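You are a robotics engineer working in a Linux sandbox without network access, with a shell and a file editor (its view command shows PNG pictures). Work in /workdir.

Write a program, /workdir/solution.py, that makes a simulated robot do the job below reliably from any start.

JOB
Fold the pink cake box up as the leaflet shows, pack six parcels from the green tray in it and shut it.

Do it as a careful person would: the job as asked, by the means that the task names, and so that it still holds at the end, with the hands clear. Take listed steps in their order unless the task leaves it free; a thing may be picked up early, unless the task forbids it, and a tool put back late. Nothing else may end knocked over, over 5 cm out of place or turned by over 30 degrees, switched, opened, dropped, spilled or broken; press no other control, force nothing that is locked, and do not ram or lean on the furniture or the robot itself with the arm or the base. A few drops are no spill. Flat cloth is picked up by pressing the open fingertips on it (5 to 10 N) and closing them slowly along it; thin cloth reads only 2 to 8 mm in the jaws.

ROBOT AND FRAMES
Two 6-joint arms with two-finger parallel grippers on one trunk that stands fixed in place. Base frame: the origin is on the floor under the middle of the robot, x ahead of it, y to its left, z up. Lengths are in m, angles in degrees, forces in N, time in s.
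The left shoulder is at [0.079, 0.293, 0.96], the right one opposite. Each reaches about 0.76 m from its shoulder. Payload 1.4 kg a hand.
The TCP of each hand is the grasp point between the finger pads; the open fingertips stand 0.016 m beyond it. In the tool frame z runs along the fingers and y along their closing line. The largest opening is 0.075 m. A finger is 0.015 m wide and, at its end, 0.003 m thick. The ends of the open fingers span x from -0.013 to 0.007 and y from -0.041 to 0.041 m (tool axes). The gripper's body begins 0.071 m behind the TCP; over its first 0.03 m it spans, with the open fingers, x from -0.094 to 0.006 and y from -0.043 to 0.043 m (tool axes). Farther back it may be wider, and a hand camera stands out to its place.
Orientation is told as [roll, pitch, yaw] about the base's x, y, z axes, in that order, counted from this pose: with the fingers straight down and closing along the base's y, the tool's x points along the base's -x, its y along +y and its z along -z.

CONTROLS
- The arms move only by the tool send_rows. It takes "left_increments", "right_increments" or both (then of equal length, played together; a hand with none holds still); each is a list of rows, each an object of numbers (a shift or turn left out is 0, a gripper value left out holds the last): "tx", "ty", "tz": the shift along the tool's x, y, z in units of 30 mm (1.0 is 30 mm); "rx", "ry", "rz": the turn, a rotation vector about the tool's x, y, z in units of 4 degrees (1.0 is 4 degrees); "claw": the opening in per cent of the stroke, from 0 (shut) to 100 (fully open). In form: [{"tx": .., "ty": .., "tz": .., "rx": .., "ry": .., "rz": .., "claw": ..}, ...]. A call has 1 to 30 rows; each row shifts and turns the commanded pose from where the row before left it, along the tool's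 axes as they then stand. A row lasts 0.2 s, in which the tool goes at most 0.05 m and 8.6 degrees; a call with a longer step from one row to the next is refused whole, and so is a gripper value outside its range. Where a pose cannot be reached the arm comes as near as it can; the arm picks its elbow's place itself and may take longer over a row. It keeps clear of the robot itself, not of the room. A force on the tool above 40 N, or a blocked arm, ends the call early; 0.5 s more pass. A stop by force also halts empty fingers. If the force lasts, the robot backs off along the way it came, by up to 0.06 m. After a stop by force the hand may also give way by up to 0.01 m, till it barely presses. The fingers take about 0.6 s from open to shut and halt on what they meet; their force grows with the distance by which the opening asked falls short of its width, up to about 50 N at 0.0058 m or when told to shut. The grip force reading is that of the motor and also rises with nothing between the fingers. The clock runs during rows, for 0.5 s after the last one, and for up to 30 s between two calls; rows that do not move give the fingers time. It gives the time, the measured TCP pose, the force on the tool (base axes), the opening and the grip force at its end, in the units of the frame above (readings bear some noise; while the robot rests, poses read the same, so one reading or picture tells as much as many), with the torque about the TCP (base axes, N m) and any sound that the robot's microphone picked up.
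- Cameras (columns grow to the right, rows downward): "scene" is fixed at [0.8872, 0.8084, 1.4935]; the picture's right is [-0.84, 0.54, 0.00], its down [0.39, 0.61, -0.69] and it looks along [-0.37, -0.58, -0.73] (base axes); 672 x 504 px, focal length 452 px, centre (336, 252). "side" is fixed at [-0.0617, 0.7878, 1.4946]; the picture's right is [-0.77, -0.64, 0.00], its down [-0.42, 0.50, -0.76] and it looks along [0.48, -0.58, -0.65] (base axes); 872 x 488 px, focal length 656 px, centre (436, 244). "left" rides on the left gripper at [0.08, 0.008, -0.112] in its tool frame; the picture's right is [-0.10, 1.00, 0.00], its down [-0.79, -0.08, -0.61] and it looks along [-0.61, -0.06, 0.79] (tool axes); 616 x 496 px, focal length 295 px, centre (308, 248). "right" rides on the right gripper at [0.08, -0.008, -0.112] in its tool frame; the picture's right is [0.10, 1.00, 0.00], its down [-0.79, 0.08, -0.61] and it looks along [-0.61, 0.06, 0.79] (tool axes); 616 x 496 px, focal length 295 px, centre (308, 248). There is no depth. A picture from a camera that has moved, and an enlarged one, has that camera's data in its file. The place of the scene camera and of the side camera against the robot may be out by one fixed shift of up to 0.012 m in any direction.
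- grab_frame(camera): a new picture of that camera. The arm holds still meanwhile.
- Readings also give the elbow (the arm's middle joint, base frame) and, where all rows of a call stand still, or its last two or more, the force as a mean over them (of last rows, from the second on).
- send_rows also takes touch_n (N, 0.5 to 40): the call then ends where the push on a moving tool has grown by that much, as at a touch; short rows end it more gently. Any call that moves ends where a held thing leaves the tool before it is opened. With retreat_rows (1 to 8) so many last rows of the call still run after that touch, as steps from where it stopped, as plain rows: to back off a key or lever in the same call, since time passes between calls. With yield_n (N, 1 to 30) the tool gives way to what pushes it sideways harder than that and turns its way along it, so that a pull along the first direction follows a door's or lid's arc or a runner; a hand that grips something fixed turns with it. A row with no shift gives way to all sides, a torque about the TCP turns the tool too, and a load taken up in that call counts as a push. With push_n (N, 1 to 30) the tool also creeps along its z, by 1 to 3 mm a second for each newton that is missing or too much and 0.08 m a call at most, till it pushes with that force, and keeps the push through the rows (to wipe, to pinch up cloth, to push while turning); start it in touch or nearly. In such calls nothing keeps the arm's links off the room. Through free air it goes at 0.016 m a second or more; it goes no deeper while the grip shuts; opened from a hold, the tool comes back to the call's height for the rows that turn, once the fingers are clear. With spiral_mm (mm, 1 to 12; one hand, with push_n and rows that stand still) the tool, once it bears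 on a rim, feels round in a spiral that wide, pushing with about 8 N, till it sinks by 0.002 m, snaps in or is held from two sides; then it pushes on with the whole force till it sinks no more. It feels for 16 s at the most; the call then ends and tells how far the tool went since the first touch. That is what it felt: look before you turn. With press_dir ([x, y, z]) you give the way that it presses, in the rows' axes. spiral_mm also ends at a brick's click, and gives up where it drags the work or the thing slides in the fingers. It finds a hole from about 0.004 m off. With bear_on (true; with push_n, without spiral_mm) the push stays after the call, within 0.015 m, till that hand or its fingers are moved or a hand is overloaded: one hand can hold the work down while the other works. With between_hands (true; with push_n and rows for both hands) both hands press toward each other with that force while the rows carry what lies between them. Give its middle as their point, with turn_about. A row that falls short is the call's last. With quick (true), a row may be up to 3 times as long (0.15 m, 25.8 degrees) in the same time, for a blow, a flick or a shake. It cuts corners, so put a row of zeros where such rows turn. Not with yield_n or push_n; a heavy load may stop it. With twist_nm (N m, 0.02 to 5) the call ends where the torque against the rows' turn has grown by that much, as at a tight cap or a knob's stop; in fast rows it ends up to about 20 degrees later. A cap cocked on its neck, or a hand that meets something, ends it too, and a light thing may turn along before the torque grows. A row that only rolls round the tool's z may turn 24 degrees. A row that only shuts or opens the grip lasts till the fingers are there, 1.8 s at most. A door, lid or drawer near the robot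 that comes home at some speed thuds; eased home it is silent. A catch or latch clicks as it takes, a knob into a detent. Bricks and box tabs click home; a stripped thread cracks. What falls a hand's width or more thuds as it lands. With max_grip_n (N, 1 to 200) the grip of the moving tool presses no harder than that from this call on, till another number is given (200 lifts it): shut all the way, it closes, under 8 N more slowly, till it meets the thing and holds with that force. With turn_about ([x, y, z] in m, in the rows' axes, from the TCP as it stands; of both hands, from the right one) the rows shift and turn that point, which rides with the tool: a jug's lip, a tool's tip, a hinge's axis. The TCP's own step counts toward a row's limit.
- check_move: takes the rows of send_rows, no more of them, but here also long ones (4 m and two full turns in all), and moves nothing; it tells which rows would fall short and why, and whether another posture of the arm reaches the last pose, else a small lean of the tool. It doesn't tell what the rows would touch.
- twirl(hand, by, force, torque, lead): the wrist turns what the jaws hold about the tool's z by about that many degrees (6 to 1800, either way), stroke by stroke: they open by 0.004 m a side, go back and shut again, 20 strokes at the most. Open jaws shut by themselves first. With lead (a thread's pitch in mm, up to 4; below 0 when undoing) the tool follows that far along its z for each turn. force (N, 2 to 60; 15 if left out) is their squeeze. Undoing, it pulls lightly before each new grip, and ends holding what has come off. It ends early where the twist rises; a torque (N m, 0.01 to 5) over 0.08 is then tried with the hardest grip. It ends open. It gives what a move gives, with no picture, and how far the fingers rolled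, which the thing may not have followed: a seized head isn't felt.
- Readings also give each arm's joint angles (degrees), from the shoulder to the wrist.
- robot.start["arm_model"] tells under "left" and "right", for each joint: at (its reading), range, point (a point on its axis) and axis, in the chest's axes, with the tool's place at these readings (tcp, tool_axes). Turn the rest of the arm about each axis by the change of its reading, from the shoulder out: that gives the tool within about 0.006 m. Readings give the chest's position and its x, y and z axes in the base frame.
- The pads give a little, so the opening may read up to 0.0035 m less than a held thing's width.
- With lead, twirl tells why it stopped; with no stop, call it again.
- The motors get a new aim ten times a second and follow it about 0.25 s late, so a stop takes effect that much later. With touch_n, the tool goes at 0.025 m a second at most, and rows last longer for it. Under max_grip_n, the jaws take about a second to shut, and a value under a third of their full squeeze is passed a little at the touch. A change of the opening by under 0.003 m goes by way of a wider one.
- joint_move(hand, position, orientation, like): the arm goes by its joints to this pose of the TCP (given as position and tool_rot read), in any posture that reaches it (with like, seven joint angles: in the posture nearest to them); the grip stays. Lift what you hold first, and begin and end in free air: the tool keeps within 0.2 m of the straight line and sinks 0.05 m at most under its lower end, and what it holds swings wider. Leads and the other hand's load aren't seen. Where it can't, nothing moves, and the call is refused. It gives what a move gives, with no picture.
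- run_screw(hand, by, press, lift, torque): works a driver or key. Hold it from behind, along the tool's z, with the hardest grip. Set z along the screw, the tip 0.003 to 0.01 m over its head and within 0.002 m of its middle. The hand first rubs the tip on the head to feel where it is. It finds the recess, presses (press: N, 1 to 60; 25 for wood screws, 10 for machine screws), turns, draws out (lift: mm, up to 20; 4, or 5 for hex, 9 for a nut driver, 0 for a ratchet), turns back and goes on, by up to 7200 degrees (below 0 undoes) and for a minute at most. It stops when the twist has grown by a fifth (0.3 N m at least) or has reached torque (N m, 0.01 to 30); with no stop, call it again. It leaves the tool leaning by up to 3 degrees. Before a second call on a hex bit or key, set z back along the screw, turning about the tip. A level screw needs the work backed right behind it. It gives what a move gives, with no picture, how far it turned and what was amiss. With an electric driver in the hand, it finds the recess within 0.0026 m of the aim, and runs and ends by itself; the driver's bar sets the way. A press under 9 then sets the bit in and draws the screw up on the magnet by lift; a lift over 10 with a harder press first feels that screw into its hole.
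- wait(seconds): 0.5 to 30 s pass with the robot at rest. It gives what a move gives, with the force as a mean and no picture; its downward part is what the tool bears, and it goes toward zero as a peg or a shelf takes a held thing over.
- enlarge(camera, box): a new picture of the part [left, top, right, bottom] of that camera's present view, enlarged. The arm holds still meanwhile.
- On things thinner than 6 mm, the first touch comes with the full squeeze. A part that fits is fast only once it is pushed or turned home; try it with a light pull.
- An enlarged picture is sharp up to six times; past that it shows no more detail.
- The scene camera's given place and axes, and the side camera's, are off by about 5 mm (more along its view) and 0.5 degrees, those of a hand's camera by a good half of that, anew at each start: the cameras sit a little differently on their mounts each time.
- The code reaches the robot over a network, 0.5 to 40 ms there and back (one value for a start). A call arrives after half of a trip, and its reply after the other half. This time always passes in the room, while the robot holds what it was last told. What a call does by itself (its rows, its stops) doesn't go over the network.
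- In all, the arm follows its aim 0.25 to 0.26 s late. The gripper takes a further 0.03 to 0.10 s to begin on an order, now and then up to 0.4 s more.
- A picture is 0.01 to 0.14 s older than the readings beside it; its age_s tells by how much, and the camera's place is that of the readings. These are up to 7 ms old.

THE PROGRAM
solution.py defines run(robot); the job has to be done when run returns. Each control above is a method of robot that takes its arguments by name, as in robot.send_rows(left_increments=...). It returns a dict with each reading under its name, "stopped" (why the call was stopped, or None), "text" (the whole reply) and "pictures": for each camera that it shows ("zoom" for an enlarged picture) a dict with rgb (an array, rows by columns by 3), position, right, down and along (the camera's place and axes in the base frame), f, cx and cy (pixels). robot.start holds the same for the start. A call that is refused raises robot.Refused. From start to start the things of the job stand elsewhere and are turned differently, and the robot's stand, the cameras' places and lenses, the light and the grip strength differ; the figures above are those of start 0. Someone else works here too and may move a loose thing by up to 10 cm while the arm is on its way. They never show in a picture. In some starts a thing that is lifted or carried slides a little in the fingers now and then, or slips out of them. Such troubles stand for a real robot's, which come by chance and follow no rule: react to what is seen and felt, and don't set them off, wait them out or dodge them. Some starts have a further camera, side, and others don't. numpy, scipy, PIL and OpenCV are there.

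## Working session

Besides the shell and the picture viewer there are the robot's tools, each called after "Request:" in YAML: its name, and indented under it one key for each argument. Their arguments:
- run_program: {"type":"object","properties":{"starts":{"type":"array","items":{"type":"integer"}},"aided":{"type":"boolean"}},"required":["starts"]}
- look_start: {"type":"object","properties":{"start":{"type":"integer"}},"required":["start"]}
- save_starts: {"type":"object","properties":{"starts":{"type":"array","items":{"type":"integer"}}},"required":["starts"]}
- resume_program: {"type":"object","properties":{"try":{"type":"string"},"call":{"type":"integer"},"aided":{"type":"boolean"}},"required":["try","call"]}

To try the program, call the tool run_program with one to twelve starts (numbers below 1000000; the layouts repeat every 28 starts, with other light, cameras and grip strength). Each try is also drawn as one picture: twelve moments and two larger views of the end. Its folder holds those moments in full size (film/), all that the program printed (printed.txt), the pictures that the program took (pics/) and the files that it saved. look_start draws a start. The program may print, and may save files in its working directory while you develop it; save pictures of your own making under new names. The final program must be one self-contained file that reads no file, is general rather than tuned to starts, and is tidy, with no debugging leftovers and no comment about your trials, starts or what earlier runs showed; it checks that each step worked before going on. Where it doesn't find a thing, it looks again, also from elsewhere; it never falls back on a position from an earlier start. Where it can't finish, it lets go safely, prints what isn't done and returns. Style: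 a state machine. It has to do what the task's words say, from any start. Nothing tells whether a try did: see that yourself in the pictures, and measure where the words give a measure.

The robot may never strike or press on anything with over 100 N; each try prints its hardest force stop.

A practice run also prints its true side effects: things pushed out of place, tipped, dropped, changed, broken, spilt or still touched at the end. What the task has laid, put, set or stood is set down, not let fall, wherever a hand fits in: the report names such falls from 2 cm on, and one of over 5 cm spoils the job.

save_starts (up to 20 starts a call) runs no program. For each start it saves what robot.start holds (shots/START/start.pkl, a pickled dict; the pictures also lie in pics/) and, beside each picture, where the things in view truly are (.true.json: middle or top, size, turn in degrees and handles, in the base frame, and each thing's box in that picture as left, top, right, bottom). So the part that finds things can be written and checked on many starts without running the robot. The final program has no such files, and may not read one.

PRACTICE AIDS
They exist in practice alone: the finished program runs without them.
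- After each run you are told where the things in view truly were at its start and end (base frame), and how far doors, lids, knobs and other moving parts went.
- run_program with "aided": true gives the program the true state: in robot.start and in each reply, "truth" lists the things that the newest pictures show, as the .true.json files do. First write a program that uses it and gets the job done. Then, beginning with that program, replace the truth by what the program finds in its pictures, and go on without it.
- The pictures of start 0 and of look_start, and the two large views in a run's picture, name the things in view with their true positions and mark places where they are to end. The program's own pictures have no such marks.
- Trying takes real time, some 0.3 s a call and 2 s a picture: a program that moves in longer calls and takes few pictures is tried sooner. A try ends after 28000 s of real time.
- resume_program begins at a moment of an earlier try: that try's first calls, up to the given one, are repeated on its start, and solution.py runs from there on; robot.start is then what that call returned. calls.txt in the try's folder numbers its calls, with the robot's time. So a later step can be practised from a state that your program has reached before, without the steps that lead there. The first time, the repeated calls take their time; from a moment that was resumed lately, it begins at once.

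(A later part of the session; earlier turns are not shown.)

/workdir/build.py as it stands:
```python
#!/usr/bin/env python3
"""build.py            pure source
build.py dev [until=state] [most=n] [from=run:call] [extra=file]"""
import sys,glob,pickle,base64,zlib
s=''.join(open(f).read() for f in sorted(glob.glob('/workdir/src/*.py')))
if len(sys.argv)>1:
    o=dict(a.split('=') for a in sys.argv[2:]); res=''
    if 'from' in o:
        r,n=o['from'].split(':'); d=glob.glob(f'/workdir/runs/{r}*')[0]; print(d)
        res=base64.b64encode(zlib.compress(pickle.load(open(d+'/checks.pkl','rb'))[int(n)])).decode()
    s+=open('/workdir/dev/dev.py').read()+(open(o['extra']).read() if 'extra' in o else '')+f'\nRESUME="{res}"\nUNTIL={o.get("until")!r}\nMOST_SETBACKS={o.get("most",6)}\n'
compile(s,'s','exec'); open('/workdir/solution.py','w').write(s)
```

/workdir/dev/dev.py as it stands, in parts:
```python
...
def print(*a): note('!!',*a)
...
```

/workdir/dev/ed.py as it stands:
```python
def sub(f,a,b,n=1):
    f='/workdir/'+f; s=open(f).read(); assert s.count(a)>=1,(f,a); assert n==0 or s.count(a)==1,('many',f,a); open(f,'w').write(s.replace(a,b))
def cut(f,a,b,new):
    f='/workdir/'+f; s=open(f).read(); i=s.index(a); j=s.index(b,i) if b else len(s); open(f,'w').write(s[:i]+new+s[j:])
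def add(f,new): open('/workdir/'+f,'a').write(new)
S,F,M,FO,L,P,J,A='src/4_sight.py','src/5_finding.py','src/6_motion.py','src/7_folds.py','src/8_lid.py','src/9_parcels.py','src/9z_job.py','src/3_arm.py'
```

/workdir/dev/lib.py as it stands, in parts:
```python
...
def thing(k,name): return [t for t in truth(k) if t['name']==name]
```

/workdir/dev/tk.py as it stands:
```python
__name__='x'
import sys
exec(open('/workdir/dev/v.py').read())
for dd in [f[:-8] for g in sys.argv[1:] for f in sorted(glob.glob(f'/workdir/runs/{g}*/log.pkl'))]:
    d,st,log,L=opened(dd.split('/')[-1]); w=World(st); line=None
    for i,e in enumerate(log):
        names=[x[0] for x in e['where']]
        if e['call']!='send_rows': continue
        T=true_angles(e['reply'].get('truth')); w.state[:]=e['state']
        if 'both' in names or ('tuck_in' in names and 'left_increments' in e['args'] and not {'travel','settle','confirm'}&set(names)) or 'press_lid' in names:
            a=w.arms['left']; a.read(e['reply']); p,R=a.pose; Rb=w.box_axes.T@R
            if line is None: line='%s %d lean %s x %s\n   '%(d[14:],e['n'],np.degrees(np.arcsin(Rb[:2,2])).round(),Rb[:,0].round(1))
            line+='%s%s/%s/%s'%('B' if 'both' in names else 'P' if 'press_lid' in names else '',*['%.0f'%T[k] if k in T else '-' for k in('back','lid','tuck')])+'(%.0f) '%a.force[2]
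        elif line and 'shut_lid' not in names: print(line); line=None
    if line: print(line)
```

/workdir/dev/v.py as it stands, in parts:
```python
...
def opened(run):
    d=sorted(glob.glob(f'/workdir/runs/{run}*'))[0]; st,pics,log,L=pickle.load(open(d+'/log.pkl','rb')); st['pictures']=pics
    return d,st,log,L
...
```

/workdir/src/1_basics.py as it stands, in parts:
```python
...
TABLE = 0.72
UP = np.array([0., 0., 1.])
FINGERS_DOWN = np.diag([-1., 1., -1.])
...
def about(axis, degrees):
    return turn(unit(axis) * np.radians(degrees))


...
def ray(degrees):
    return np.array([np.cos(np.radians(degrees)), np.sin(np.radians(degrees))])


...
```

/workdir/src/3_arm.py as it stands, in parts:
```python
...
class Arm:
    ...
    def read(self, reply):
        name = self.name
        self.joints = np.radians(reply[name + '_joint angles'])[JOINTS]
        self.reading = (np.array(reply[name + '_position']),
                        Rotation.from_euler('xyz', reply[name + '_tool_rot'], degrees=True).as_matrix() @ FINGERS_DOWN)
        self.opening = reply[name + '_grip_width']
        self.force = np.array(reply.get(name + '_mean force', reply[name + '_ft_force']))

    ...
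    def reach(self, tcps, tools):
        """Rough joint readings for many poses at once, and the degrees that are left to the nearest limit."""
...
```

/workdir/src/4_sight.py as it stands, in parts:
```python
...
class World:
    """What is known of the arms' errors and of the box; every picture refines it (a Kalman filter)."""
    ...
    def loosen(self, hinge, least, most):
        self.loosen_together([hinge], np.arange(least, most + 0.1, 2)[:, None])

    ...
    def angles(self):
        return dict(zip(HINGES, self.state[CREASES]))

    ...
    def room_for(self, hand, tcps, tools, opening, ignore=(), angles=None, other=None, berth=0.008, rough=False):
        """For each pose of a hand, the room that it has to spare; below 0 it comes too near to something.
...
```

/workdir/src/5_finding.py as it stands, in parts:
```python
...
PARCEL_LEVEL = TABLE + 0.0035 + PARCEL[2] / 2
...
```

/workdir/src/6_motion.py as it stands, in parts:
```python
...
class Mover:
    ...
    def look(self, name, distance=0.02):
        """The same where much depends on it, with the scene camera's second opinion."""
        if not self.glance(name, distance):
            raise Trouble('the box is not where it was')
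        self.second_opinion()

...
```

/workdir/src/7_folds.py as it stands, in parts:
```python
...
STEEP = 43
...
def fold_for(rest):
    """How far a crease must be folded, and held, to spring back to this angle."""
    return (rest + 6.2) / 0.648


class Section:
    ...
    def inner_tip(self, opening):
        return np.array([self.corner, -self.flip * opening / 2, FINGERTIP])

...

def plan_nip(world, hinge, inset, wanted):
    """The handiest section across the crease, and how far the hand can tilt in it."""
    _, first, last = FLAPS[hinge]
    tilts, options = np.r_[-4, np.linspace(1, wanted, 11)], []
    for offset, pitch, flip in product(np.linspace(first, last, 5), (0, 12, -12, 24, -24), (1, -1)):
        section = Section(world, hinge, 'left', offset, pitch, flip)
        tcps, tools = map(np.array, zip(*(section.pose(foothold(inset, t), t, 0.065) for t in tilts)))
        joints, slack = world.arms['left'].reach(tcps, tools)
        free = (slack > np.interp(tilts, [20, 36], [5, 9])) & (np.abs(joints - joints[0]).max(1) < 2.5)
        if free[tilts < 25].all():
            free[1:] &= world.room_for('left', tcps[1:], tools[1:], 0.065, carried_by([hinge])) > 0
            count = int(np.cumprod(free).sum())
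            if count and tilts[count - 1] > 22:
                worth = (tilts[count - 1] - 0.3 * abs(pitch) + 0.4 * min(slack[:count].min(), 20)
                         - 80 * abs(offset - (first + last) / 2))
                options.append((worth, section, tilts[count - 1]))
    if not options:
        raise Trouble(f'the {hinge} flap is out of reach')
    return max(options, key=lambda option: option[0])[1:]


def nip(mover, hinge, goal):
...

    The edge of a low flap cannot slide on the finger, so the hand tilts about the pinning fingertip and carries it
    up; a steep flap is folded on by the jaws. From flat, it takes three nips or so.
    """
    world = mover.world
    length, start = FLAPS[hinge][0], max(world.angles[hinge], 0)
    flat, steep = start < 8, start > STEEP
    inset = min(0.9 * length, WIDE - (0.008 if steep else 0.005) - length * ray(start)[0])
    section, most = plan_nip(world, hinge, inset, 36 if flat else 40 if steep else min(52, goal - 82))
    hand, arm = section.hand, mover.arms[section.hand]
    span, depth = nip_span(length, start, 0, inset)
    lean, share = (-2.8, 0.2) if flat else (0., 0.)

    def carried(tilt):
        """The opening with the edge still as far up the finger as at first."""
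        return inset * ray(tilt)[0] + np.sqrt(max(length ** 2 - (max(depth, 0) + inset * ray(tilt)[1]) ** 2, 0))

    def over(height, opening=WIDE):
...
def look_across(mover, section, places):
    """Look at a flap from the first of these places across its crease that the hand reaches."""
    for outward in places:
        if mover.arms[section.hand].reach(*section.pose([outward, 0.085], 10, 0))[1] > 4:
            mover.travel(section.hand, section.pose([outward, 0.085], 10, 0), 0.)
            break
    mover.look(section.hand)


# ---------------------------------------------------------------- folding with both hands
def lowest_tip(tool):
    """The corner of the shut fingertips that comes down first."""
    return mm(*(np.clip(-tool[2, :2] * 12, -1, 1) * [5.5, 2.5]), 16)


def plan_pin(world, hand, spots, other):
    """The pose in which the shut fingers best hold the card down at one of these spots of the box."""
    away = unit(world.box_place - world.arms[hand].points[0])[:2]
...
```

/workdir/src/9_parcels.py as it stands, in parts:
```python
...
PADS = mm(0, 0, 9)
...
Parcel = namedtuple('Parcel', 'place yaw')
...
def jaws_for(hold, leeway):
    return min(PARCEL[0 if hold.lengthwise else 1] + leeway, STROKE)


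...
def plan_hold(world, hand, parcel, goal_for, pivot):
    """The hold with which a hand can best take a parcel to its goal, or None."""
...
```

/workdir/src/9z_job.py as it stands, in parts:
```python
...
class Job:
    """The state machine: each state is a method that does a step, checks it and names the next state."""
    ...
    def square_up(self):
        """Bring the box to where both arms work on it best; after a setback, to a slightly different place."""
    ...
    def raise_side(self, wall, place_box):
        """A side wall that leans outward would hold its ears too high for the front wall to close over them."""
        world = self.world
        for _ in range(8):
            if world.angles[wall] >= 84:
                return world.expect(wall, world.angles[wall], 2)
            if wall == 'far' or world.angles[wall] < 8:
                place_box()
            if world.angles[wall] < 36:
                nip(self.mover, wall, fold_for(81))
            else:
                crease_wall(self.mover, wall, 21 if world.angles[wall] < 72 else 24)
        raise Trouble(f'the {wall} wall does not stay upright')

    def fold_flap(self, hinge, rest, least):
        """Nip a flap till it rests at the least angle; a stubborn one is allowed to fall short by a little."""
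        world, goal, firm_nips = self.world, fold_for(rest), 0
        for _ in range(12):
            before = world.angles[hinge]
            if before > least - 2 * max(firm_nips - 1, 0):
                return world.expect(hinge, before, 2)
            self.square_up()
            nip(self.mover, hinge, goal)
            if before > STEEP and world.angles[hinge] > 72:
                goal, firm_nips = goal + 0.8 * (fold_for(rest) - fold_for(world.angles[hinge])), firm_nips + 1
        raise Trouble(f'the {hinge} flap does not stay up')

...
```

```bash
cd /workdir && python3 - <<'EOF'
exec(open('/workdir/dev/ed.py').read())
sub(FO,"def plan_nip(world, hinge, inset, wanted):","def plan_nip(world, hinge, inset, wanted, narrowest=0.065):")
sub(FO,"""        joints, slack = world.arms['left'].reach(tcps, tools)
        free = (slack""","""        joints, slack = world.arms['left'].reach(tcps, tools)
        closed = tcps + tools @ (section.inner_tip(0.065) - section.inner_tip(narrowest))
        slack = np.minimum(slack, world.arms['left'].reach(closed, tools)[1] + 3)
        free = (slack""")
sub(FO,"""    section, most = plan_nip(world, hinge, inset, 36 if flat else 40 if steep else min(52, goal - 82))
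""","""    section, most = plan_nip(world, hinge, inset, *((36,) if flat else (40, 0.02) if steep else (min(52, goal - 82),)))
""")
sub(FO,"""    mover.look(section.hand)

""","""    mover.look(section.hand)


def look_again(mover, hinge):
    \"\"\"A flap that was left in mid-fold is looked at across its crease: from above, two leans of it look alike.\"\"\"
    if (hinge,) in mover.world.loose:
        section = plan_nip(mover.world, hinge, 0.03, 30)[0]
        mover.world.loosen(hinge, 0, 110)
        look_across(mover, section, (-0.09, -0.07, -0.05))

""")
sub(J,"""        world = self.world
        for _ in range(8):
            if world.angles[wall] >= 84:""","""        world = self.world
        if world.angles[wall] > 60:
            look_again(self.mover, wall)
        for _ in range(8):
            if world.angles[wall] >= 84:""")
sub(J,"""        world, goal, firm_nips = self.world, fold_for(rest), 0
""","""        world, goal, firm_nips = self.world, fold_for(rest), 0
        if world.angles[hinge] > STEEP:
            self.square_up()
            look_again(self.mover, hinge)
""")
EOF
cat src/9_parcels.py; grep -n "STATE count" -A80 runs/074_start79/log.txt | grep -v "see " | cut -c1-160 | tail -32
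```

```text
# ---------------------------------------------------------------- the parcels
PADS = mm(0, 0, 9)
SPOTS = [mm(x, y, 0) for y in (41, -30) for x in (52, -52, 0)]
RELAY = mm(0, -150, 0)
# How a hand has a parcel: its pitch, how far off the parcel's middle, whether the jaws span its length,
# and by how much more they are opened to take it.
Hold = namedtuple('Hold', 'hand pitch shift lengthwise leeway', defaults=(0, 0, False, 0.022))
Parcel = namedtuple('Parcel', 'place yaw')


def parcel_block(parcel):
    return parcel.place, about(UP, parcel.yaw), PARCEL / 2


def overlaps(place, parcel):
    return (np.abs((place - parcel.place) @ about(UP, parcel.yaw))[:2] < 0.8 * PARCEL[:2] - [0.006, 0]).all()


def handiest_hold(world, parcel, hold, leeway):
    """The cost and the pose of the best way to have a parcel so, with the jaws open by a leeway; or None."""
    yaw, motions = parcel.yaw + 90 * hold.lengthwise, []
    for heading, roll in product((yaw, yaw + 180), (0, 5, -5) if hold.lengthwise else (0, 10, -10, 20, -20)):
        tool = about(UP, heading) @ about([1, 0, 0], roll) @ about([0, 1, 0], -hold.pitch) @ FINGERS_DOWN
        tcp = parcel.place + np.r_[-hold.shift * ray(heading), 0.0015 + 0.02 * abs(ray(roll)[1])] - tool @ PADS
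        motions.append((0.6 * abs(roll), [tcp, tcp + 0.07 * UP], [tool] * 2))
    motion = handiest(world, hold.hand, motions, jaws_for(hold, leeway), 0.004, other=[])
    if motion is None:
        return None
    slack = world.arms[hold.hand].reach(np.array(motion[1]), np.array(motion[2]))[1].min()
    return motion[0] + max(15 - slack, 0) + 0.1 * abs(hold.pitch), (motion[1][0], motion[2][0])


def jaws_for(hold, leeway):
    return min(PARCEL[0 if hold.lengthwise else 1] + leeway, STROKE)


def plan_put(world, goal, hold, pivot=24):
    """The cost and the pose with which a held parcel is best set down, pivoting a little in the jaws; or None."""
    puts = [(put[0] + 0.5 * abs(change), put[1]) for change in range(-pivot, pivot + 1, 12)
            if (put := handiest_hold(world, goal, hold._replace(pitch=hold.pitch + change), 0.008))]
    return min(puts, key=lambda put: put[0], default=None)


def plan_hold(world, hand, parcel, goal_for, pivot):
    """The hold with which a hand can best take a parcel to its goal, or None."""
    for manner in ((0, False, 0.022), (0.018, False, 0.022), (0, False, 0.012), (0, True, 0.012), (0.011, True, 0.012)):
        holds = [(take[0] + put[0], hold) for pitch in (-24, -12, 0, 12, 24, 36, 42, 46) for hold in [Hold(hand, pitch, *manner)]
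                 if (take := handiest_hold(world, parcel, hold, hold.leeway)) and (put := plan_put(world, goal_for(hold), hold, pivot))]
        if holds:
            return min(holds, key=lambda option: option[0])[1]
    return None


def parcel_near(view, place, within):
    """The parcel that a picture shows nearest to a place, or None."""
    found = [Parcel(np.r_[at[:2], place[2]], yaw) for at, yaw, _ in find_parcels(view, place, within)]
    return min((parcel for parcel in found if np.linalg.norm(parcel.place - place) < within),
               key=lambda parcel: np.linalg.norm(parcel.place - place), default=None)


def take_parcel(mover, parcel, hold):
    """Look at a parcel from above it, grip it and lift it."""
    hand, take = hold.hand, handiest_hold(mover.world, parcel, hold, hold.leeway)
    for _ in range(3):
        mover.travel(hand, raised(take[1], 0.055), jaws_for(hold, hold.leeway))
        mover.rest()
        above, parcel = take[1], parcel_near(mover.view(hand), parcel.place, 0.045)
        if not (take := parcel and handiest_hold(mover.world, parcel, hold, hold.leeway - 0.006)):
            raise Trouble('a parcel is not where it was')
        if np.less(pose_gap(above, take[1]), (0.012, 15)).all():
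            break
    else:
        raise Trouble('a parcel is not seen alike twice')
    mover.line(hand, [raised(take[1], 0.033)])
    mover.settle(hand, raised(take[1], 0.03), 0.0015, 2)
    mover.follow(hand, [raised(take[1], height) for height in (0.018, 0.008, 0, 0)])
    mover.grip(hand, 0., max_grip_n=20)
    if not has_parcel(mover, hand) or mover.follow(hand, [raised(take[1], height) for height in (0.005, 0.02, 0.04, 0.065)], carrying=True):
        raise Trouble('a parcel was missed or slipped')


def has_parcel(mover, hand):
    return mover.arms[hand].opening > 0.012 and mover.squeeze(hand) > 4


def put_parcel(mover, goal, hold):
    hand, put = hold.hand, plan_put(mover.world, goal, hold)
    if put is None:
        raise Trouble('there is no room to set the parcel down')
    mover.travel(hand, raised(put[1], 0.065))
    pose, = mover.confirm(hand, put[1])
    if not has_parcel(mover, hand) or mover.follow(hand, [raised(pose, height) for height in (0.05, 0.035, 0.028, 0.028)], carrying=True):
        raise Trouble('a parcel slipped')
    mover.settle(hand, raised(pose, 0.028), 0.0015, 2)
    if not has_parcel(mover, hand):
        raise Trouble('a parcel slipped')
    mover.follow(hand, [raised(pose, height) for height in (0.017, 0.008, 0.001, -0.002, -0.002)], carrying=True)
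    mover.grip(hand, mover.arms[hand].opening + 0.0105, max_grip_n=200)
    mover.follow(hand, [raised(pose, height) for height in (0.005, 0.02, 0.04, 0.065)])
151:634 STATE count t=1070 [447 239 -17] nea=90 nw=95 fw=94 bac=41 nbe=89 fbe=89 lid=3 tuc=68
152-638 STATE take t=1081 [447 239 -17] nea=90 nw=95 bac=41 ffe=90 nbe=89 lid=3 tuc=68
153-646 STATE put t=1093 [447 239 -17] nea=90 nw=95 rim=85 ffe=90 nbe=89 lid=3 tuc=68
155-653 STATE take t=1102 [451 239 -17] nea=90 far=89 nw=95 rim=85 inn=94 fro=89 nfe=90 ffe=90
156-663 STATE put t=1121 [451 239 -17] nea=90 far=89 rim=85 inn=94 fro=89 nfe=90 ffe=90 fbe=89
158-670 STATE take t=1130 [447 239 -17] far=89 fw=94 rim=85 inn=94 bac=41 ffe=90 nbe=89 fbe=89
159-679 STATE put t=1147 [447 239 -17] nea=90 far=89 nw=95 ffe=90 nbe=89 lid=2 tuc=68
161-686 STATE take t=1156 [450 243 -17] nea=90 far=89 nw=95 rim=85 inn=94 fro=89 nfe=90 ffe=90
162-695 STATE put t=1174 [450 243 -17] nea=90 far=89 rim=85 inn=94 fro=89 nfe=90 ffe=90 fbe=89
164-703 STATE take t=1184 [447 239 -17] nea=90 nw=95 rim=85 inn=94 bac=41 nfe=90 nbe=89 fbe=89
165-713 STATE put t=1203 [447 239 -17] nea=90 nw=95 bac=41 ffe=90 nbe=89 lid=2 tuc=68
167-721 STATE take t=1212 [451 239 -17] nea=90 far=89 nw=95 rim=85 inn=94 fro=89 nfe=90 ffe=90
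168-730 STATE put t=1230 [451 239 -17] nea=90 far=89 rim=85 inn=94 fro=89 nfe=90 ffe=90 fbe=89
170-738 STATE take t=1241 [447 238 -17] nea=90 far=89 rim=85 inn=94 fro=89 bac=41 nbe=89 fbe=89
171-747 STATE put t=1259 [447 238 -17] nea=90 nw=95 bac=41 nfe=90 nbe=89 lid=2 tuc=68
173-754 STATE take t=1269 [451 239 -17] nea=90 far=89 nw=95 rim=85 inn=94 fro=89 nfe=90 ffe=90
174-763 STATE put t=1287 [451 239 -17] nea=90 far=89 rim=85 inn=94 fro=89 nfe=90 ffe=90 fbe=89
176-773 STATE take t=1303 [446 241 -17] far=89 rim=85 inn=94 fro=89 bac=41 nfe=90 ffe=90 fbe=89
177-783 STATE put t=1318 [446 241 -17] nea=90 nw=95 bac=41 nfe=90 nbe=89 lid=2 tuc=68
179-786 !! Trying to pack the parcels: the box has moved
180-786 STATE recover t=1323 [446 241 -17] nea=90 far=89 nw=95 rim=85 inn=94 fro=89 nfe=90 ffe=90
182-792 STATE put t=1334 [446 238 -17] nea=90 nw=95 fw=94 bac=41 nbe=89 fbe=89 lid=2 tuc=68
184-800 STATE take t=1346 [449 239 -16] far=89 nw=95 rim=85 inn=94 fro=89 nfe=90 ffe=90 tuc=68
185-810 STATE put t=1365 [449 239 -16] nea=90 far=89 rim=85 inn=94 fro=89 nfe=90 ffe=90 fbe=89
187-817 STATE take t=1376 [447 241 -17] nea=90 rim=85 inn=94 fro=89 bac=41 nfe=90 ffe=90 nbe=89
188-817 !! Trying to pack the parcels: no parcel can be taken
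189-817 END recover t=1376
```

```bash
cd /workdir && ./build.py dev most=8 >/dev/null; cat > /tmp/t7.py <<'EOF'
__name__='x'
exec(open('/workdir/dev/v.py').read())
d,st,log,L=opened('074_start79'); w=World(st); np.set_printoptions(precision=3,suppress=True,linewidth=200)
e=log[-1]; w.state[:]=e['state']
for a in w.arms.values(): a.read([x for x in log if 'left_position' in x['reply']][-1]['reply'])
seen={}
for x in log:
    for t in x['reply'].get('truth') or []:
        if 'parcel' in t['name'] or 'tray' in t['name']: seen[t['name']]=(x['n'],t)
for k,(n,t) in seen.items(): print(k,n,np.array(t.get('centre',t.get('top'))),t.get('yaw'),t.get('size'))
print(w.arms['right'].points[:2], w.box_lie)
print([ (k) for k in log[-1].keys()])
EOF
timeout 200 python3 /tmp/t7.py; cat dev/dry.py | head -80; ls runs/074_start79
```

```text
parcel 817 [ 0.699 -0.045  0.733] -85.0 [0.064, 0.036, 0.019]
green tray 783 [ 0.625 -0.096  0.726] -87.0 [0.2, 0.26, 0.012]
[[ 0.06  -0.3    0.919]
 [ 0.079 -0.294  0.96 ]] [  0.447   0.241 -16.726]
['n', 'call', 'where', 'args', 'reply', 'state', 'aims']
"""kinematic dry run: dry.py starts..."""
import os,sys; os.environ['OMP_NUM_THREADS']=os.environ['OPENBLAS_NUM_THREADS']='1'
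exec(open('/workdir/dev/lib.py').read()); cv2.setNumThreads(1)
import traceback
class Refused(Exception): pass
class Mock:
    Refused=Refused
    def __init__(s,k):
        s.start=start(k); s.w=World(s.start); s.A=s.w.arms; s.t=0; s.n=0; s.pics=0; s.open={h:.075 for h in s.A}; s.job=None; s.low=[]
    def reply(s,**x):
        r=dict(stopped=None,text='',time=s.t,**x); s.n+=1
        for h,a in s.A.items():
            p,R=a.chain(a.joints)[:2]; j=np.zeros(7); j[JOINTS]=np.degrees(a.joints)
            grip=s.job.state in('take','put') and s.open[h]<.001
            r.update({h+'_position':p,h+'_tool_rot':Rotation.from_matrix(R@FINGERS_DOWN).as_euler('xyz',degrees=True),h+'_joint angles':j,h+'_grip_width':.035 if grip else max(s.open[h],.002*(s.job.state not in('take','put'))),h+'_ft_force':[0,0,0],h+'_finger_force':20*grip})
        return r
    def send_rows(s,**a):
        n=0
        for h,arm in s.A.items():
            for row in a.get(h+'_increments',[]):
                if 'claw' in row: s.open[h]=row['claw']*.00075
            if h+'_increments' in a: n=len(a[h+'_increments']); arm.joints=s.job.mover.aims[h].copy()
        assert 0<n<=30; s.t+=.2*n+.5
        return s.reply(**({'heard':'click'} if sys._getframe(4).f_code.co_name=='press_rim' else {}))
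    def wait(s,seconds): s.t+=seconds; return s.reply()
    def joint_move(s,**a): return s.reply()
    def grab_frame(s,camera): s.pics+=1; return dict(pictures={camera:s.start['pictures'][camera]})
    def enlarge(s,camera,box): s.pics+=1; return dict(pictures={'zoom':s.start['pictures'][camera]})
def dry(k):
    global find_parcels,find_tray,print,parcel_near
    out=[]; print=lambda *a:out.append(' '.join(map(str,a))); R=Mock(k); job=R.job=Job(R); w=job.world
    A={h:0 for h in HINGES}; tray=thing(k,'green tray'); P=[Parcel(np.array(t['centre']),t['yaw']) for t in thing(k,'parcel')]
    def study(w,v,*a,**kw):
        for hs,(ang,votes) in list(w.loose.items()):
            if votes.any(): continue
            h=hs[0]
            if 'ear' in h: A[h]=-8 if ang[-1,0]<30 else 89
            elif h=='inner': A[h]=14
            elif hs==('front',): A[h]=42
            elif h=='front': A.update(front=90,rim=84,inner=96)
            elif h=='back' and ang[0,0]>30: A.update(back=88,lid=94)
            elif h=='back': A[h]=20 if ang[0,0]<5 else 41; A['lid']=4
            else: A[h]=22 if A[h]<8 else 52 if A[h]<36 else 90
            for h in hs: w.expect(h,A[h],2)
            w.loose[hs]=ang,votes+1
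        return True
    World.study=study; World.fit_fingertips=lambda *a:2; World.__doc__=''
    find_parcels=lambda v,m,r:[(p.place,p.yaw,1.2) for p in ([job.spot(i) for i in job.packed]+P)[:6]]
    parcel_near=lambda v,place,d:min(P+[job.goal_for(Hold('right',0,0,False))],key=lambda p:np.linalg.norm(p.place-place))._replace(place=place) if 0 else PN[0]
    PN=[None]; tp=globals().setdefault('_tp',take_parcel)
    def take(m,p,h): PN[0]=p; out.append(h.hand[0]+'%d'%h.pitch+'s'*(h.shift>0)+'L'*h.lengthwise); tp(m,p,h)
    globals()['take_parcel']=take
    job.see_tray=job.mark_tray; t0=time.time()
    try:
        while job.state!='done' and sum(job.setbacks.values())<4:
            s0=job.state; job.step()
            if s0 in('survey','near_side','far_side'): out.append(str((w.box_lie*[1e3,1e3,1]).round().astype(int)))
    except Exception: out.append(traceback.format_exc()[-700:])
    return '%d: %s | %s t=%.0f calls %d pics %d cpu %.0f'%(k,' '.join(out),job.state,R.t,R.n,R.pics,time.time()-t0)
if __name__=='__main__':
    from multiprocessing import Pool
    with Pool(2) as p:
        for r in p.imap(dry,[int(a) for a in sys.argv[1:]]): sys.stdout.write(r+'\n'); sys.stdout.flush()
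calls.txt
checks.pkl
film
film.png
log.pkl
log.txt
pics
printed.txt
solution.py
```

```bash
cd /workdir && cat >> /tmp/t7.py <<'EOF'
job=Job.__new__(Job); job.world=w; job.packed={0,1,2,3,4}; job.waiting=[]; job.tray=[np.array([.625,-.096,.726]),-87.]
print(open(d+'/log.txt').read().split('\n')[:4])
leaning = about([0, 1, 0], 27)
for free in(0.795,):
  w.blocks={'beyond':(np.array([free, 0, TABLE]) + leaning @ [0.3, 0, 0], leaning, np.array([0.3, 1, 0.5]))}
  a=w.arms['right']
  for dx in(-.008,0,.004,.008,.015):
    P=Parcel(np.array([.699+dx,-.045,PARCEL_LEVEL]),-85.)
    print(free,dx,np.linalg.norm((P.place-a.points[1])[:2]),plan_hold(w,'right',P,job.goal_for,24))
    for L_ in(0,1):
      for pitch in(24,36,42,46,55,-24,-36,-42,-46):
        best=[]
        for heading,roll in product((-85+90*L_,95+90*L_),(0,5,-5,10,-10,20,-20)):
            tool = about(UP, heading) @ about([1, 0, 0], roll) @ about([0, 1, 0], -pitch) @ FINGERS_DOWN
            tcp = P.place + np.r_[0,0, 0.0015 + 0.02 * abs(ray(roll)[1])] - tool @ PADS
            s=a.reach(np.array([tcp,tcp+.07*UP]),np.array([tool]*2))[1].min()
            best.append((round(s),heading,roll,round(1e3*w.room_for('right',np.array([tcp]),np.array([tool]),.075 if L_ else .058,other=[])[0],1)))
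        if max(best)[0]>-8: print('   ',L_,pitch,sorted(best)[::-1][:3])
EOF
timeout 300 python3 /tmp/t7.py | sed 's/np.float64//g'
```

```text
parcel 817 [ 0.699 -0.045  0.733] -85.0 [0.064, 0.036, 0.019]
green tray 783 [ 0.625 -0.096  0.726] -87.0 [0.2, 0.26, 0.012]
[[ 0.06  -0.3    0.919]
 [ 0.079 -0.294  0.96 ]] [  0.447   0.241 -16.726]
['n', 'call', 'where', 'args', 'reply', 'state', 'aims']
['0 STATE survey t=0 [0 0 0] ', '0   see s survey 0.99/421  d [2 5 1]', '0 STATE calibrate t=0 [552 250  37] ', '4   see l calibrate 0.92/304  d [0 0 0] e [2 1 1]']
0.795 -0.008 0.6606983048260378 Hold(hand='right', pitch=46, shift=0.011, lengthwise=True, leeway=0.012)
    1 42 [(1, 5, 20, (-3.2)), (-9, 5, 10, (-0.1)), (-9, 5, 5, (1.5))]
    1 46 [(20, 5, 20, (-3.1)), (9, 5, 10, (-0.1)), (-2, 5, 5, (1.6))]
    1 55 [(38, 5, 20, (-19.6)), (33, 5, 10, (-20.2)), (30, 5, 5, (-20.3))]
0.795 0 0.6681142492119143 Hold(hand='right', pitch=46, shift=0.011, lengthwise=True, leeway=0.012)
    1 46 [(12, 5, 20, (-3.1)), (-9, 5, 10, (-0.1)), (-9, 5, 5, (1.6))]
    1 55 [(33, 5, 20, (-19.6)), (28, 5, 10, (-20.2)), (25, 5, 5, (-20.3))]
0.795 0.004 0.6718272471402152 None
    1 46 [(7, 5, 20, (-3.1)), (-9, 5, 10, (-0.1)), (-9, 5, 5, (1.6))]
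    1 55 [(31, 5, 20, (-19.6)), (26, 5, 10, (-20.2)), (22, 5, 5, (-20.3))]
0.795 0.008 0.6755435219140214 None
    1 46 [(-1, 5, 20, (-3.1)), (-9, 5, 10, (-0.1)), (-9, 5, 5, (1.6))]
    1 55 [(29, 5, 20, (-19.6)), (23, 5, 10, (-20.2)), (19, 5, 5, (-20.3))]
0.795 0.015 0.6820547265432592 None
    1 55 [(24, 5, 20, (-19.6)), (17, 5, 10, (-20.2)), (13, 5, 5, (-20.3))]
```

View /workdir/runs/074_start79/film.png

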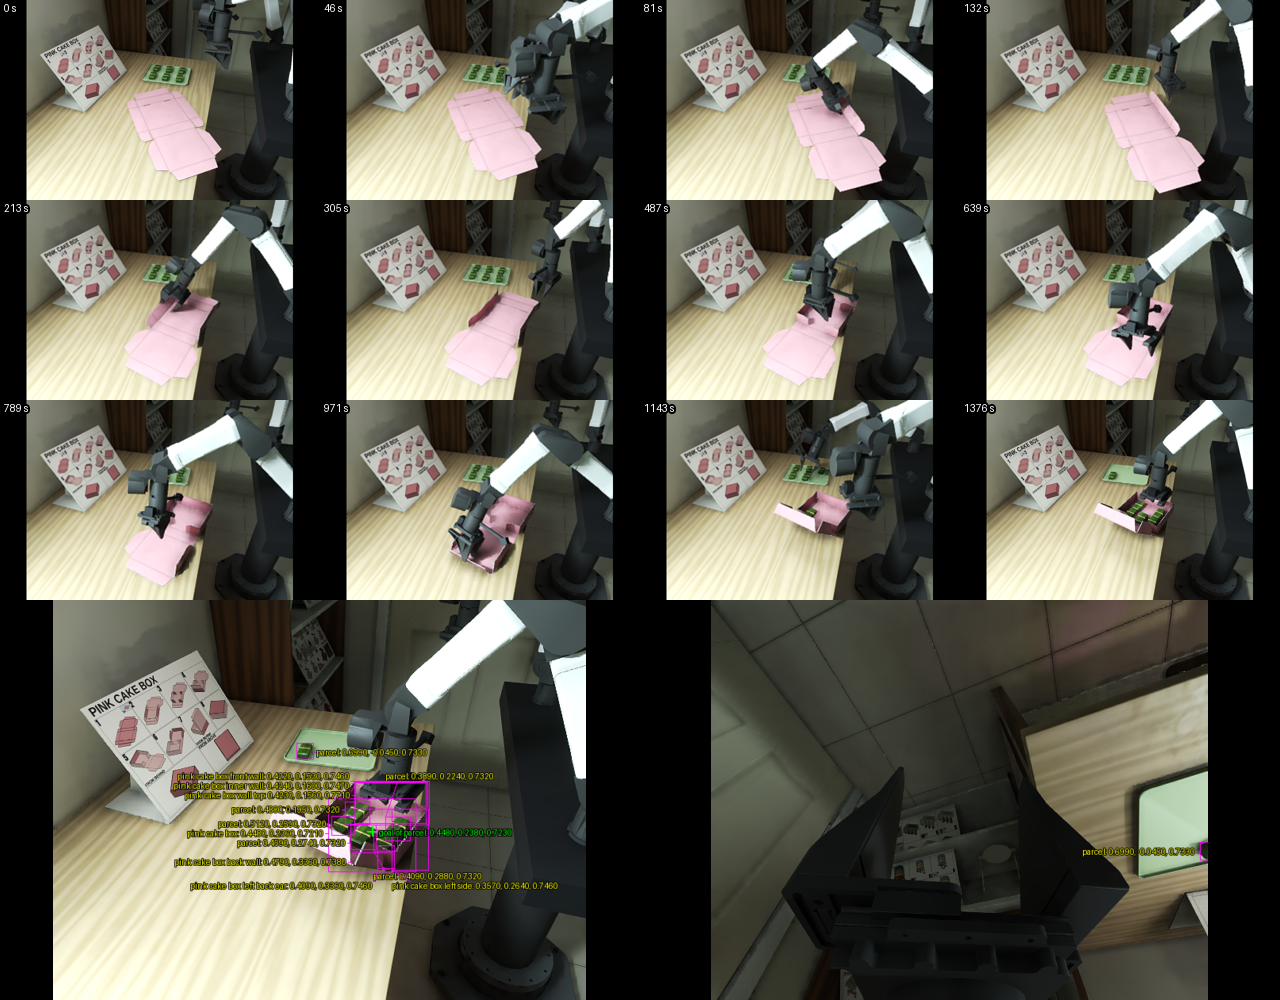

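```bash
cd /workdir && python3 - <<'EOF'
exec(open('/workdir/dev/ed.py').read())
sub(P,"""    for heading, roll in product((yaw, yaw + 180), (0, 5, -5) if hold.lengthwise else (0, 10, -10, 20, -20)):""",
"""    for heading, roll in product((yaw, yaw + 180), np.array([0, 10, -10, 20, -20]) / (1 + hold.lengthwise)):""")
sub(P,"""        tcp = parcel.place + np.r_[-hold.shift * ray(heading), 0.0015 + 0.02 * abs(ray(roll)[1])] - tool @ PADS
""","""        lift = 0.0015 + 0.35 * jaws_for(hold, hold.leeway) * abs(ray(roll)[1])
        tcp = parcel.place + np.r_[-hold.shift * ray(heading), lift] - tool @ PADS
""")
sub(P,"(0, True, 0.012), (0.011, True, 0.012)):","(0, True, 0.012), (0.009, True, 0.012), (0.015, True, 0.012)):")
sub(P,"36, 42, 46) for hold","36, 42, 46, 48) for hold")
EOF
./build.py dev most=8 >/dev/null; sed -i 's/for L_ in(0,1)/for L_ in()/; s/(-.008,0,.004,.008,.015)/(-.008,-.004,0,.004,.008,.012,.015)/' /tmp/t7.py; timeout 300 python3 /tmp/t7.py | tail -7; cat > /tmp/t8.py <<'EOF'
exec(open('/workdir/dev/lib.py').read())
for k in range(28):
    try:
        P=thing(k,'parcel'); r=[np.hypot(t['centre'][0]-.079,t['centre'][1]+.294) for t in P]; l=[np.hypot(t['centre'][0]-.079,t['centre'][1]-.294) for t in P]
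        i=np.argmax(np.minimum(r,l)); print(k,len(P),'%.3f %.3f'%(r[i],l[i]),P[i]['yaw'],end=' | ')
    except Exception as e: print(k,e)
EOF
timeout 200 python3 /tmp/t8.py
```

```text
0.795 -0.008 0.6606983048260378 Hold(hand='right', pitch=46, shift=0, lengthwise=True, leeway=0.012)
0.795 -0.004 0.6644045830666733 Hold(hand='right', pitch=46, shift=0.009, lengthwise=True, leeway=0.012)
0.795 0 0.6681142492119143 Hold(hand='right', pitch=46, shift=0.009, lengthwise=True, leeway=0.012)
0.795 0.004 0.6718272471402152 Hold(hand='right', pitch=46, shift=0.009, lengthwise=True, leeway=0.012)
0.795 0.008 0.6755435219140214 Hold(hand='right', pitch=46, shift=0.015, lengthwise=True, leeway=0.012)
0.795 0.012 0.6792630197500817 None
0.795 0.015 0.6820547265432592 None
0 6 0.497 0.619 -45.0 | 1 6 0.449 0.694 -145.0 | 2 6 0.461 0.602 -106.0 | 3 6 0.436 0.558 105.0 | 4 6 0.469 0.784 100.0 | 5 6 0.561 0.614 -19.0 | 6 6 0.362 0.628 -23.0 | 7 6 0.528 0.549 78.0 | 8 6 0.570 0.763 70.0 | 9 6 0.530 0.735 171.0 | 10 6 0.518 0.702 41.0 | 11 6 0.438 0.601 -178.0 | 12 6 0.501 0.690 -50.0 | 13 6 0.565 0.779 16.0 | 14 6 0.479 0.588 101.0 | 15 6 0.437 0.654 122.0 | 16 6 0.476 0.710 -137.0 | 17 6 0.496 0.702 52.0 | 18 6 0.408 0.658 82.0 | 19 6 0.527 0.785 35.0 | 20 6 0.469 0.682 -127.0 | 21 6 0.503 0.628 76.0 | 22 6 0.494 0.731 24.0 | 23 6 0.666 0.705 -85.0 | 24 6 0.497 0.762 31.0 | 25 6 0.423 0.420 -5.0 | 26 6 0.529 0.543 173.0 | 27 6 0.470 0.696 -156.0 | 
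```

```bash
cd /workdir && ./build.py dev most=10 && timeout 500 python3 dev/dry.py 23 8 7 26 13 19 2>&1 | cut -c1-400; cp -r src bak/src_075
```

```text
23: [550 255  36] [440 256  36] [453 246 -14] r24 l0 r24 l0 r46sL l0 r24 l0 r24 l0 r46L l0 | done t=1029 calls 535 pics 117 cpu 31
8: [510 150   9] [448 206   9] [458 243 -15] r24 l0 r24 l0 r24 l0 r24 l0 r24 l0 r24 l0 | done t=1022 calls 533 pics 117 cpu 31
7: [385 295  18] [385 295  18] [400 305  -8] l0 l12 l12 r24 l0 r12 l0 r12 l0 | done t=952 calls 494 pics 111 cpu 31
26: [515 310 -27] [390 300 -27] [403 281  -8] l12 r24 l0 r12 l0 r12 l0 r12 l0 r12 l0 | done t=1016 calls 530 pics 117 cpu 35
13: [500 185  33] [390 202  33] [403 221  -8] r12 l0 r24 l0 r12 l0 r24 l0 r12 l0 r24 l0 | done t=1016 calls 534 pics 117 cpu 37
19: [470 140  -3] [390 206  -3] [390 206  -3] r12 l0 r12 l0 r12 l0 r12 l0 r24 l0 r12 l0 | done t=1009 calls 529 pics 115 cpu 39
```

Request:
run_program:
  starts: [91,110,107,92,97,98,100,101,102,103,104,106]
  aided: true

```text
start 91: the program ran to its end; ended at 543 s after 315 calls; force stops 3, the hardest at 41 N; side effects: none; picture: runs/075_start91/film.png
truly, at the start (base frame, m): pink cake box middle [0.383, 0.287, 0.721], turned 20.0 degrees; parcel middle [0.362, -0.089, 0.733], turned 84.0 degrees; pink cake box inside top [0.382, 0.288, 0.723], turned 20.0 degrees; parcel middle [0.517, -0.112, 0.733], turned 85.0 degrees; parcel middle [0.453, -0.007, 0.733], turned 87.0 degrees; parcel middle [0.376, 0.004, 0.733], turned 79.0 degrees; parcel middle [0.53, -0.019, 0.733], turned 78.0 degrees; parcel middle [0.439, -0.1, 0.733], turned 80.0 degrees; pink cake box left front ear middle [0.309, 0.14, 0.721], turned to -0.0 degrees (shut 90.0, open 0.0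); pink cake box left side middle [0.271, 0.246, 0.721], turned to 0.0 degrees (shut 90.0, open 0.0); pink cake box front wall middle [0.421, 0.182, 0.721], turned to -0.0 degrees (shut 90.0, open 0.0); pink cake box wall top middle [0.43, 0.156, 0.721], turned to -0.0 degrees (shut 90.0, open 0.0); pink cake box inner wall middle [0.44, 0.13, 0.721], turned to -0.0 degrees (shut 90.0, open 0.0); pink cake box left back ear middle [0.233, 0.35, 0.721], turned to 0.0 degrees (shut 90.0, open 0.0); green tray middle [0.446, -0.054, 0.726], turned 82.0 degrees; pink cake box right front ear middle [0.533, 0.221, 0.721], turned to -0.0 degrees (shut 90.0, open 0.0)
truly, at the end (base frame, m): pink cake box middle [0.428, 0.318, 0.721], turned -12.0 degrees; parcel middle [0.362, -0.089, 0.733], turned 84.0 degrees; pink cake box inside top [0.428, 0.319, 0.723], turned -12.0 degrees; parcel middle [0.517, -0.112, 0.733], turned 85.0 degrees; parcel middle [0.453, -0.007, 0.733], turned 87.0 degrees; parcel middle [0.376, 0.004, 0.733], turned 79.0 degrees; parcel middle [0.53, -0.019, 0.733], turned 78.0 degrees; parcel middle [0.439, -0.1, 0.733], turned 80.0 degrees; pink cake box left back ear middle [0.345, 0.449, 0.741], turned to -6.7 degrees (shut 90.0, open 0.0); pink cake box left side middle [0.324, 0.34, 0.743], turned to 60.6 degrees (shut 90.0, open 0.0); pink cake box left front ear middle [0.331, 0.253, 0.757], turned to 89.0 degrees (shut 90.0, open 0.0); pink cake box left lid wing middle [0.368, 0.556, 0.722], turned to 0.2 degrees (shut 90.0, open 0.0); pink cake box back wall middle [0.452, 0.427, 0.721], turned to 0.0 degrees (shut 90.0, open 0.0); pink cake box right back ear middle [0.512, 0.385, 0.746], turned to 89.8 degrees (shut 90.0, open 0.0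); pink cake box lid middle [0.474, 0.53, 0.721], turned to -0.0 degrees (shut 90.0, open 0.0); pink cake box front wall middle [0.405, 0.209, 0.722], turned to 0.4 degrees (shut 90.0, open 0.0)
truly, parts that move: pink cake box left front ear turns from 90 (shut) to 0 (open) degrees: -0 at the start, -24.9 to 155.9 on the way, 89 at the end; pink cake box left side turns from 90 (shut) to 0 (open) degrees: 0 at the start, 0 to 146.9 on the way, 60.6 at the end; pink cake box front wall turns from 90 (shut) to 0 (open) degrees: -0 at the start, -1.8 to 1.2 on the way, 0.4 at the end; pink cake box wall top turns from 90 (shut) to 0 (open) degrees: -0 at the start, -0.3 to 0.6 on the way, 0.5 at the end; pink cake box inner wall turns from 90 (shut) to 0 (open) degrees: -0 at the start, -0 to 1 on the way, 0.5 at the end; pink cake box left back ear turns from 90 (shut) to 0 (open) degrees: 0 at the start, -25.2 to 0 on the way, -6.7 at the end; pink cake box right front ear turns from 90 (shut) to 0 (open) degrees: -0 at the start, -40.5 to 155.8 on the way, 88.8 at the end; pink cake box back wall turns from 90 (shut) to 0 (open) degrees: -0 at the start, -0.8 to 0.5 on the way, 0 at the end
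313 END done t=544 {'ears': 7}

start 110: the program ran to its end; ended at 1528 s after 881 calls; force stops 0; side effects: none; picture: runs/075_start110/film.png
truly, at the start (base frame, m): pink cake box middle [0.505, 0.315, 0.721], turned -27.0 degrees; parcel middle [0.527, -0.012, 0.733], turned 173.0 degrees; pink cake box inside top [0.506, 0.317, 0.723], turned -27.0 degrees; parcel middle [0.502, -0.165, 0.733], turned 172.0 degrees; parcel middle [0.435, 0.004, 0.733], turned 166.0 degrees; parcel middle [0.409, -0.15, 0.733], turned 167.0 degrees; parcel middle [0.515, -0.089, 0.733], turned 168.0 degrees; parcel middle [0.422, -0.073, 0.733], turned 175.0 degrees; green tray middle [0.468, -0.081, 0.726], turned 170.0 degrees; pink cake box left front ear middle [0.349, 0.268, 0.721], turned to -0.0 degrees (shut 90.0, open 0.0); pink cake box inner wall middle [0.431, 0.166, 0.721], turned to -0.0 degrees (shut 90.0, open 0.0); pink cake box wall top middle [0.443, 0.191, 0.721], turned to -0.0 degrees (shut 90.0, open 0.0); pink cake box front wall middle [0.456, 0.216, 0.721], turned to -0.0 degrees (shut 90.0, open 0.0); pink cake box left side middle [0.399, 0.368, 0.721], turned to 0.0 degrees (shut 90.0, open 0.0); pink cake box right front ear middle [0.561, 0.161, 0.721], turned to -0.0 degrees (shut 90.0, open 0.0); pink cake box right side middle [0.612, 0.262, 0.721], turned to 0.0 degrees (shut 90.0, open 0.0)
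truly, at the end (base frame, m): pink cake box middle [0.41, 0.217, 0.721], turned -9.0 degrees; parcel middle [0.469, 0.254, 0.732], turned 82.0 degrees; pink cake box inside top [0.41, 0.218, 0.723], turned -9.0 degrees; parcel middle [0.368, 0.267, 0.732], turned -99.0 degrees; parcel middle [0.415, 0.259, 0.732], turned -99.0 degrees; parcel middle [0.457, 0.179, 0.732], turned 81.0 degrees; parcel middle [0.357, 0.199, 0.732], turned 81.0 degrees; parcel middle [0.406, 0.186, 0.732], turned 81.0 degrees; pink cake box left back ear middle [0.356, 0.31, 0.746], turned to 89.4 degrees (shut 90.0, open 0.0); pink cake box back wall middle [0.423, 0.303, 0.746], turned to 87.6 degrees (shut 90.0, open 0.0); pink cake box left lid wing middle [0.324, 0.235, 0.749], turned to 96.8 degrees (shut 90.0, open 0.0); pink cake box left side middle [0.316, 0.232, 0.746], turned to 89.7 degrees (shut 90.0, open 0.0); pink cake box lid middle [0.411, 0.224, 0.767], turned to 94.5 degrees (shut 90.0, open 0.0); pink cake box right back ear middle [0.489, 0.288, 0.746], turned to 89.5 degrees (shut 90.0, open 0.0); pink cake box left front ear middle [0.332, 0.145, 0.746], turned to 89.6 degrees (shut 90.0, open 0.0); pink cake box wall top middle [0.396, 0.134, 0.771], turned to 88.9 degrees (shut 90.0, open 0.0)
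truly, parts that move: pink cake box left front ear turns from 90 (shut) to 0 (open) degrees: -0 at the start, -17.6 to 156.3 on the way, 89.6 at the end; pink cake box inner wall turns from 90 (shut) to 0 (open) degrees: -0 at the start, -0.1 to 108.5 on the way, 90.2 at the end; pink cake box wall top turns from 90 (shut) to 0 (open) degrees: -0 at the start, -0.3 to 98.1 on the way, 88.9 at the end; pink cake box front wall turns from 90 (shut) to 0 (open) degrees: -0 at the start, -0.7 to 90.6 on the way, 89.4 at the end; pink cake box left side turns from 90 (shut) to 0 (open) degrees: 0 at the start, 0 to 144.1 on the way, 89.7 at the end; pink cake box right front ear turns from 90 (shut) to 0 (open) degrees: -0 at the start, -28.1 to 155.6 on the way, 89.6 at the end; pink cake box right side turns from 90 (shut) to 0 (open) degrees: 0 at the start, 0 to 148.5 on the way, 89.1 at the end; pink cake box left back ear turns from 90 (shut) to 0 (open) degrees: 0 at the start, -17.9 to 155.4 on the way, 89.4 at the end
881 END done t=1528 {'ears': 1, 'take': 1}

start 107: the program ran to its end; ended at 1322 s after 744 calls; force stops 0; side effects: none; picture: runs/075_start107/film.png
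truly, at the start (base frame, m): pink cake box middle [0.549, 0.25, 0.721], turned 37.0 degrees; parcel middle [0.625, -0.144, 0.733], turned -82.0 degrees; pink cake box inside top [0.548, 0.251, 0.723], turned 37.0 degrees; parcel middle [0.697, -0.045, 0.733], turned -85.0 degrees; parcel middle [0.619, -0.05, 0.733], turned -89.0 degrees; parcel middle [0.541, -0.055, 0.733], turned -84.0 degrees; parcel middle [0.547, -0.149, 0.733], turned -91.0 degrees; parcel middle [0.703, -0.139, 0.733], turned -90.0 degrees; pink cake box left side middle [0.454, 0.178, 0.721], turned to 0.0 degrees (shut 90.0, open 0.0); pink cake box left back ear middle [0.387, 0.267, 0.721], turned to 0.0 degrees (shut 90.0, open 0.0); pink cake box left front ear middle [0.522, 0.089, 0.721], turned to -0.0 degrees (shut 90.0, open 0.0); pink cake box left lid wing middle [0.329, 0.36, 0.721], turned to 0.0 degrees (shut 90.0, open 0.0); pink cake box back wall middle [0.482, 0.339, 0.721], turned to -0.0 degrees (shut 90.0, open 0.0); pink cake box front wall middle [0.616, 0.161, 0.721], turned to -0.0 degrees (shut 90.0, open 0.0); pink cake box wall top middle [0.633, 0.139, 0.721], turned to -0.0 degrees (shut 90.0, open 0.0); pink cake box lid middle [0.418, 0.424, 0.721], turned to -0.0 degrees (shut 90.0, open 0.0)
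truly, at the end (base frame, m): pink cake box middle [0.451, 0.238, 0.721], turned -17.0 degrees; parcel middle [0.512, 0.263, 0.732], turned -106.0 degrees; pink cake box inside top [0.451, 0.24, 0.723], turned -17.0 degrees; parcel middle [0.414, 0.291, 0.732], turned -107.0 degrees; parcel middle [0.55, -0.147, 0.733], turned -91.0 degrees; parcel middle [0.706, -0.139, 0.733], turned -90.0 degrees; parcel middle [0.628, -0.143, 0.733], turned -82.0 degrees; parcel middle [0.7, -0.044, 0.733], turned -85.0 degrees; pink cake box left lid wing middle [0.415, 0.428, 0.826], turned to 92.0 degrees (shut 90.0, open 0.0); pink cake box left back ear middle [0.411, 0.338, 0.746], turned to 89.1 degrees (shut 90.0, open 0.0); pink cake box lid flap middle [0.518, 0.462, 0.885], turned to 68.6 degrees (shut 90.0, open 0.0); pink cake box left side middle [0.36, 0.266, 0.746], turned to 88.9 degrees (shut 90.0, open 0.0); pink cake box lid middle [0.504, 0.413, 0.81], turned to 2.6 degrees (shut 90.0, open 0.0); pink cake box back wall middle [0.481, 0.339, 0.738], turned to 41.2 degrees (shut 90.0, open 0.0); pink cake box left front ear middle [0.364, 0.177, 0.747], turned to 89.6 degrees (shut 90.0, open 0.0); pink cake box right lid wing middle [0.586, 0.377, 0.826], turned to 92.8 degrees (shut 90.0, open 0.0)
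truly, parts that move: pink cake box left side turns from 90 (shut) to 0 (open) degrees: 0 at the start, 0 to 148.7 on the way, 88.9 at the end; pink cake box left back ear turns from 90 (shut) to 0 (open) degrees: 0 at the start, -29.3 to 155.9 on the way, 89.1 at the end; pink cake box left front ear turns from 90 (shut) to 0 (open) degrees: -0 at the start, -28.9 to 155.6 on the way, 89.6 at the end; pink cake box left lid wing turns from 90 (shut) to 0 (open) degrees: 0 at the start, 0 to 156.2 on the way, 92 at the end; pink cake box back wall turns from 90 (shut) to 0 (open) degrees: -0 at the start, -0.3 to 41.2 on the way, 41.2 at the end; pink cake box front wall turns from 90 (shut) to 0 (open) degrees: -0 at the start, -1.2 to 90.6 on the way, 89.4 at the end; pink cake box wall top turns from 90 (shut) to 0 (open) degrees: -0 at the start, -0.3 to 97.9 on the way, 84.2 at the end; pink cake box lid turns from 90 (shut) to 0 (open) degrees: -0 at the start, -0 to 12.5 on the way, 2.6 at the end
744 END done t=1322 {'latch': 1, 'take': 7}

start 92: the program ran to its end; ended at 1307 s after 755 calls; force stops 1, the hardest at 40 N; side effects: none; picture: runs/075_start92/film.png
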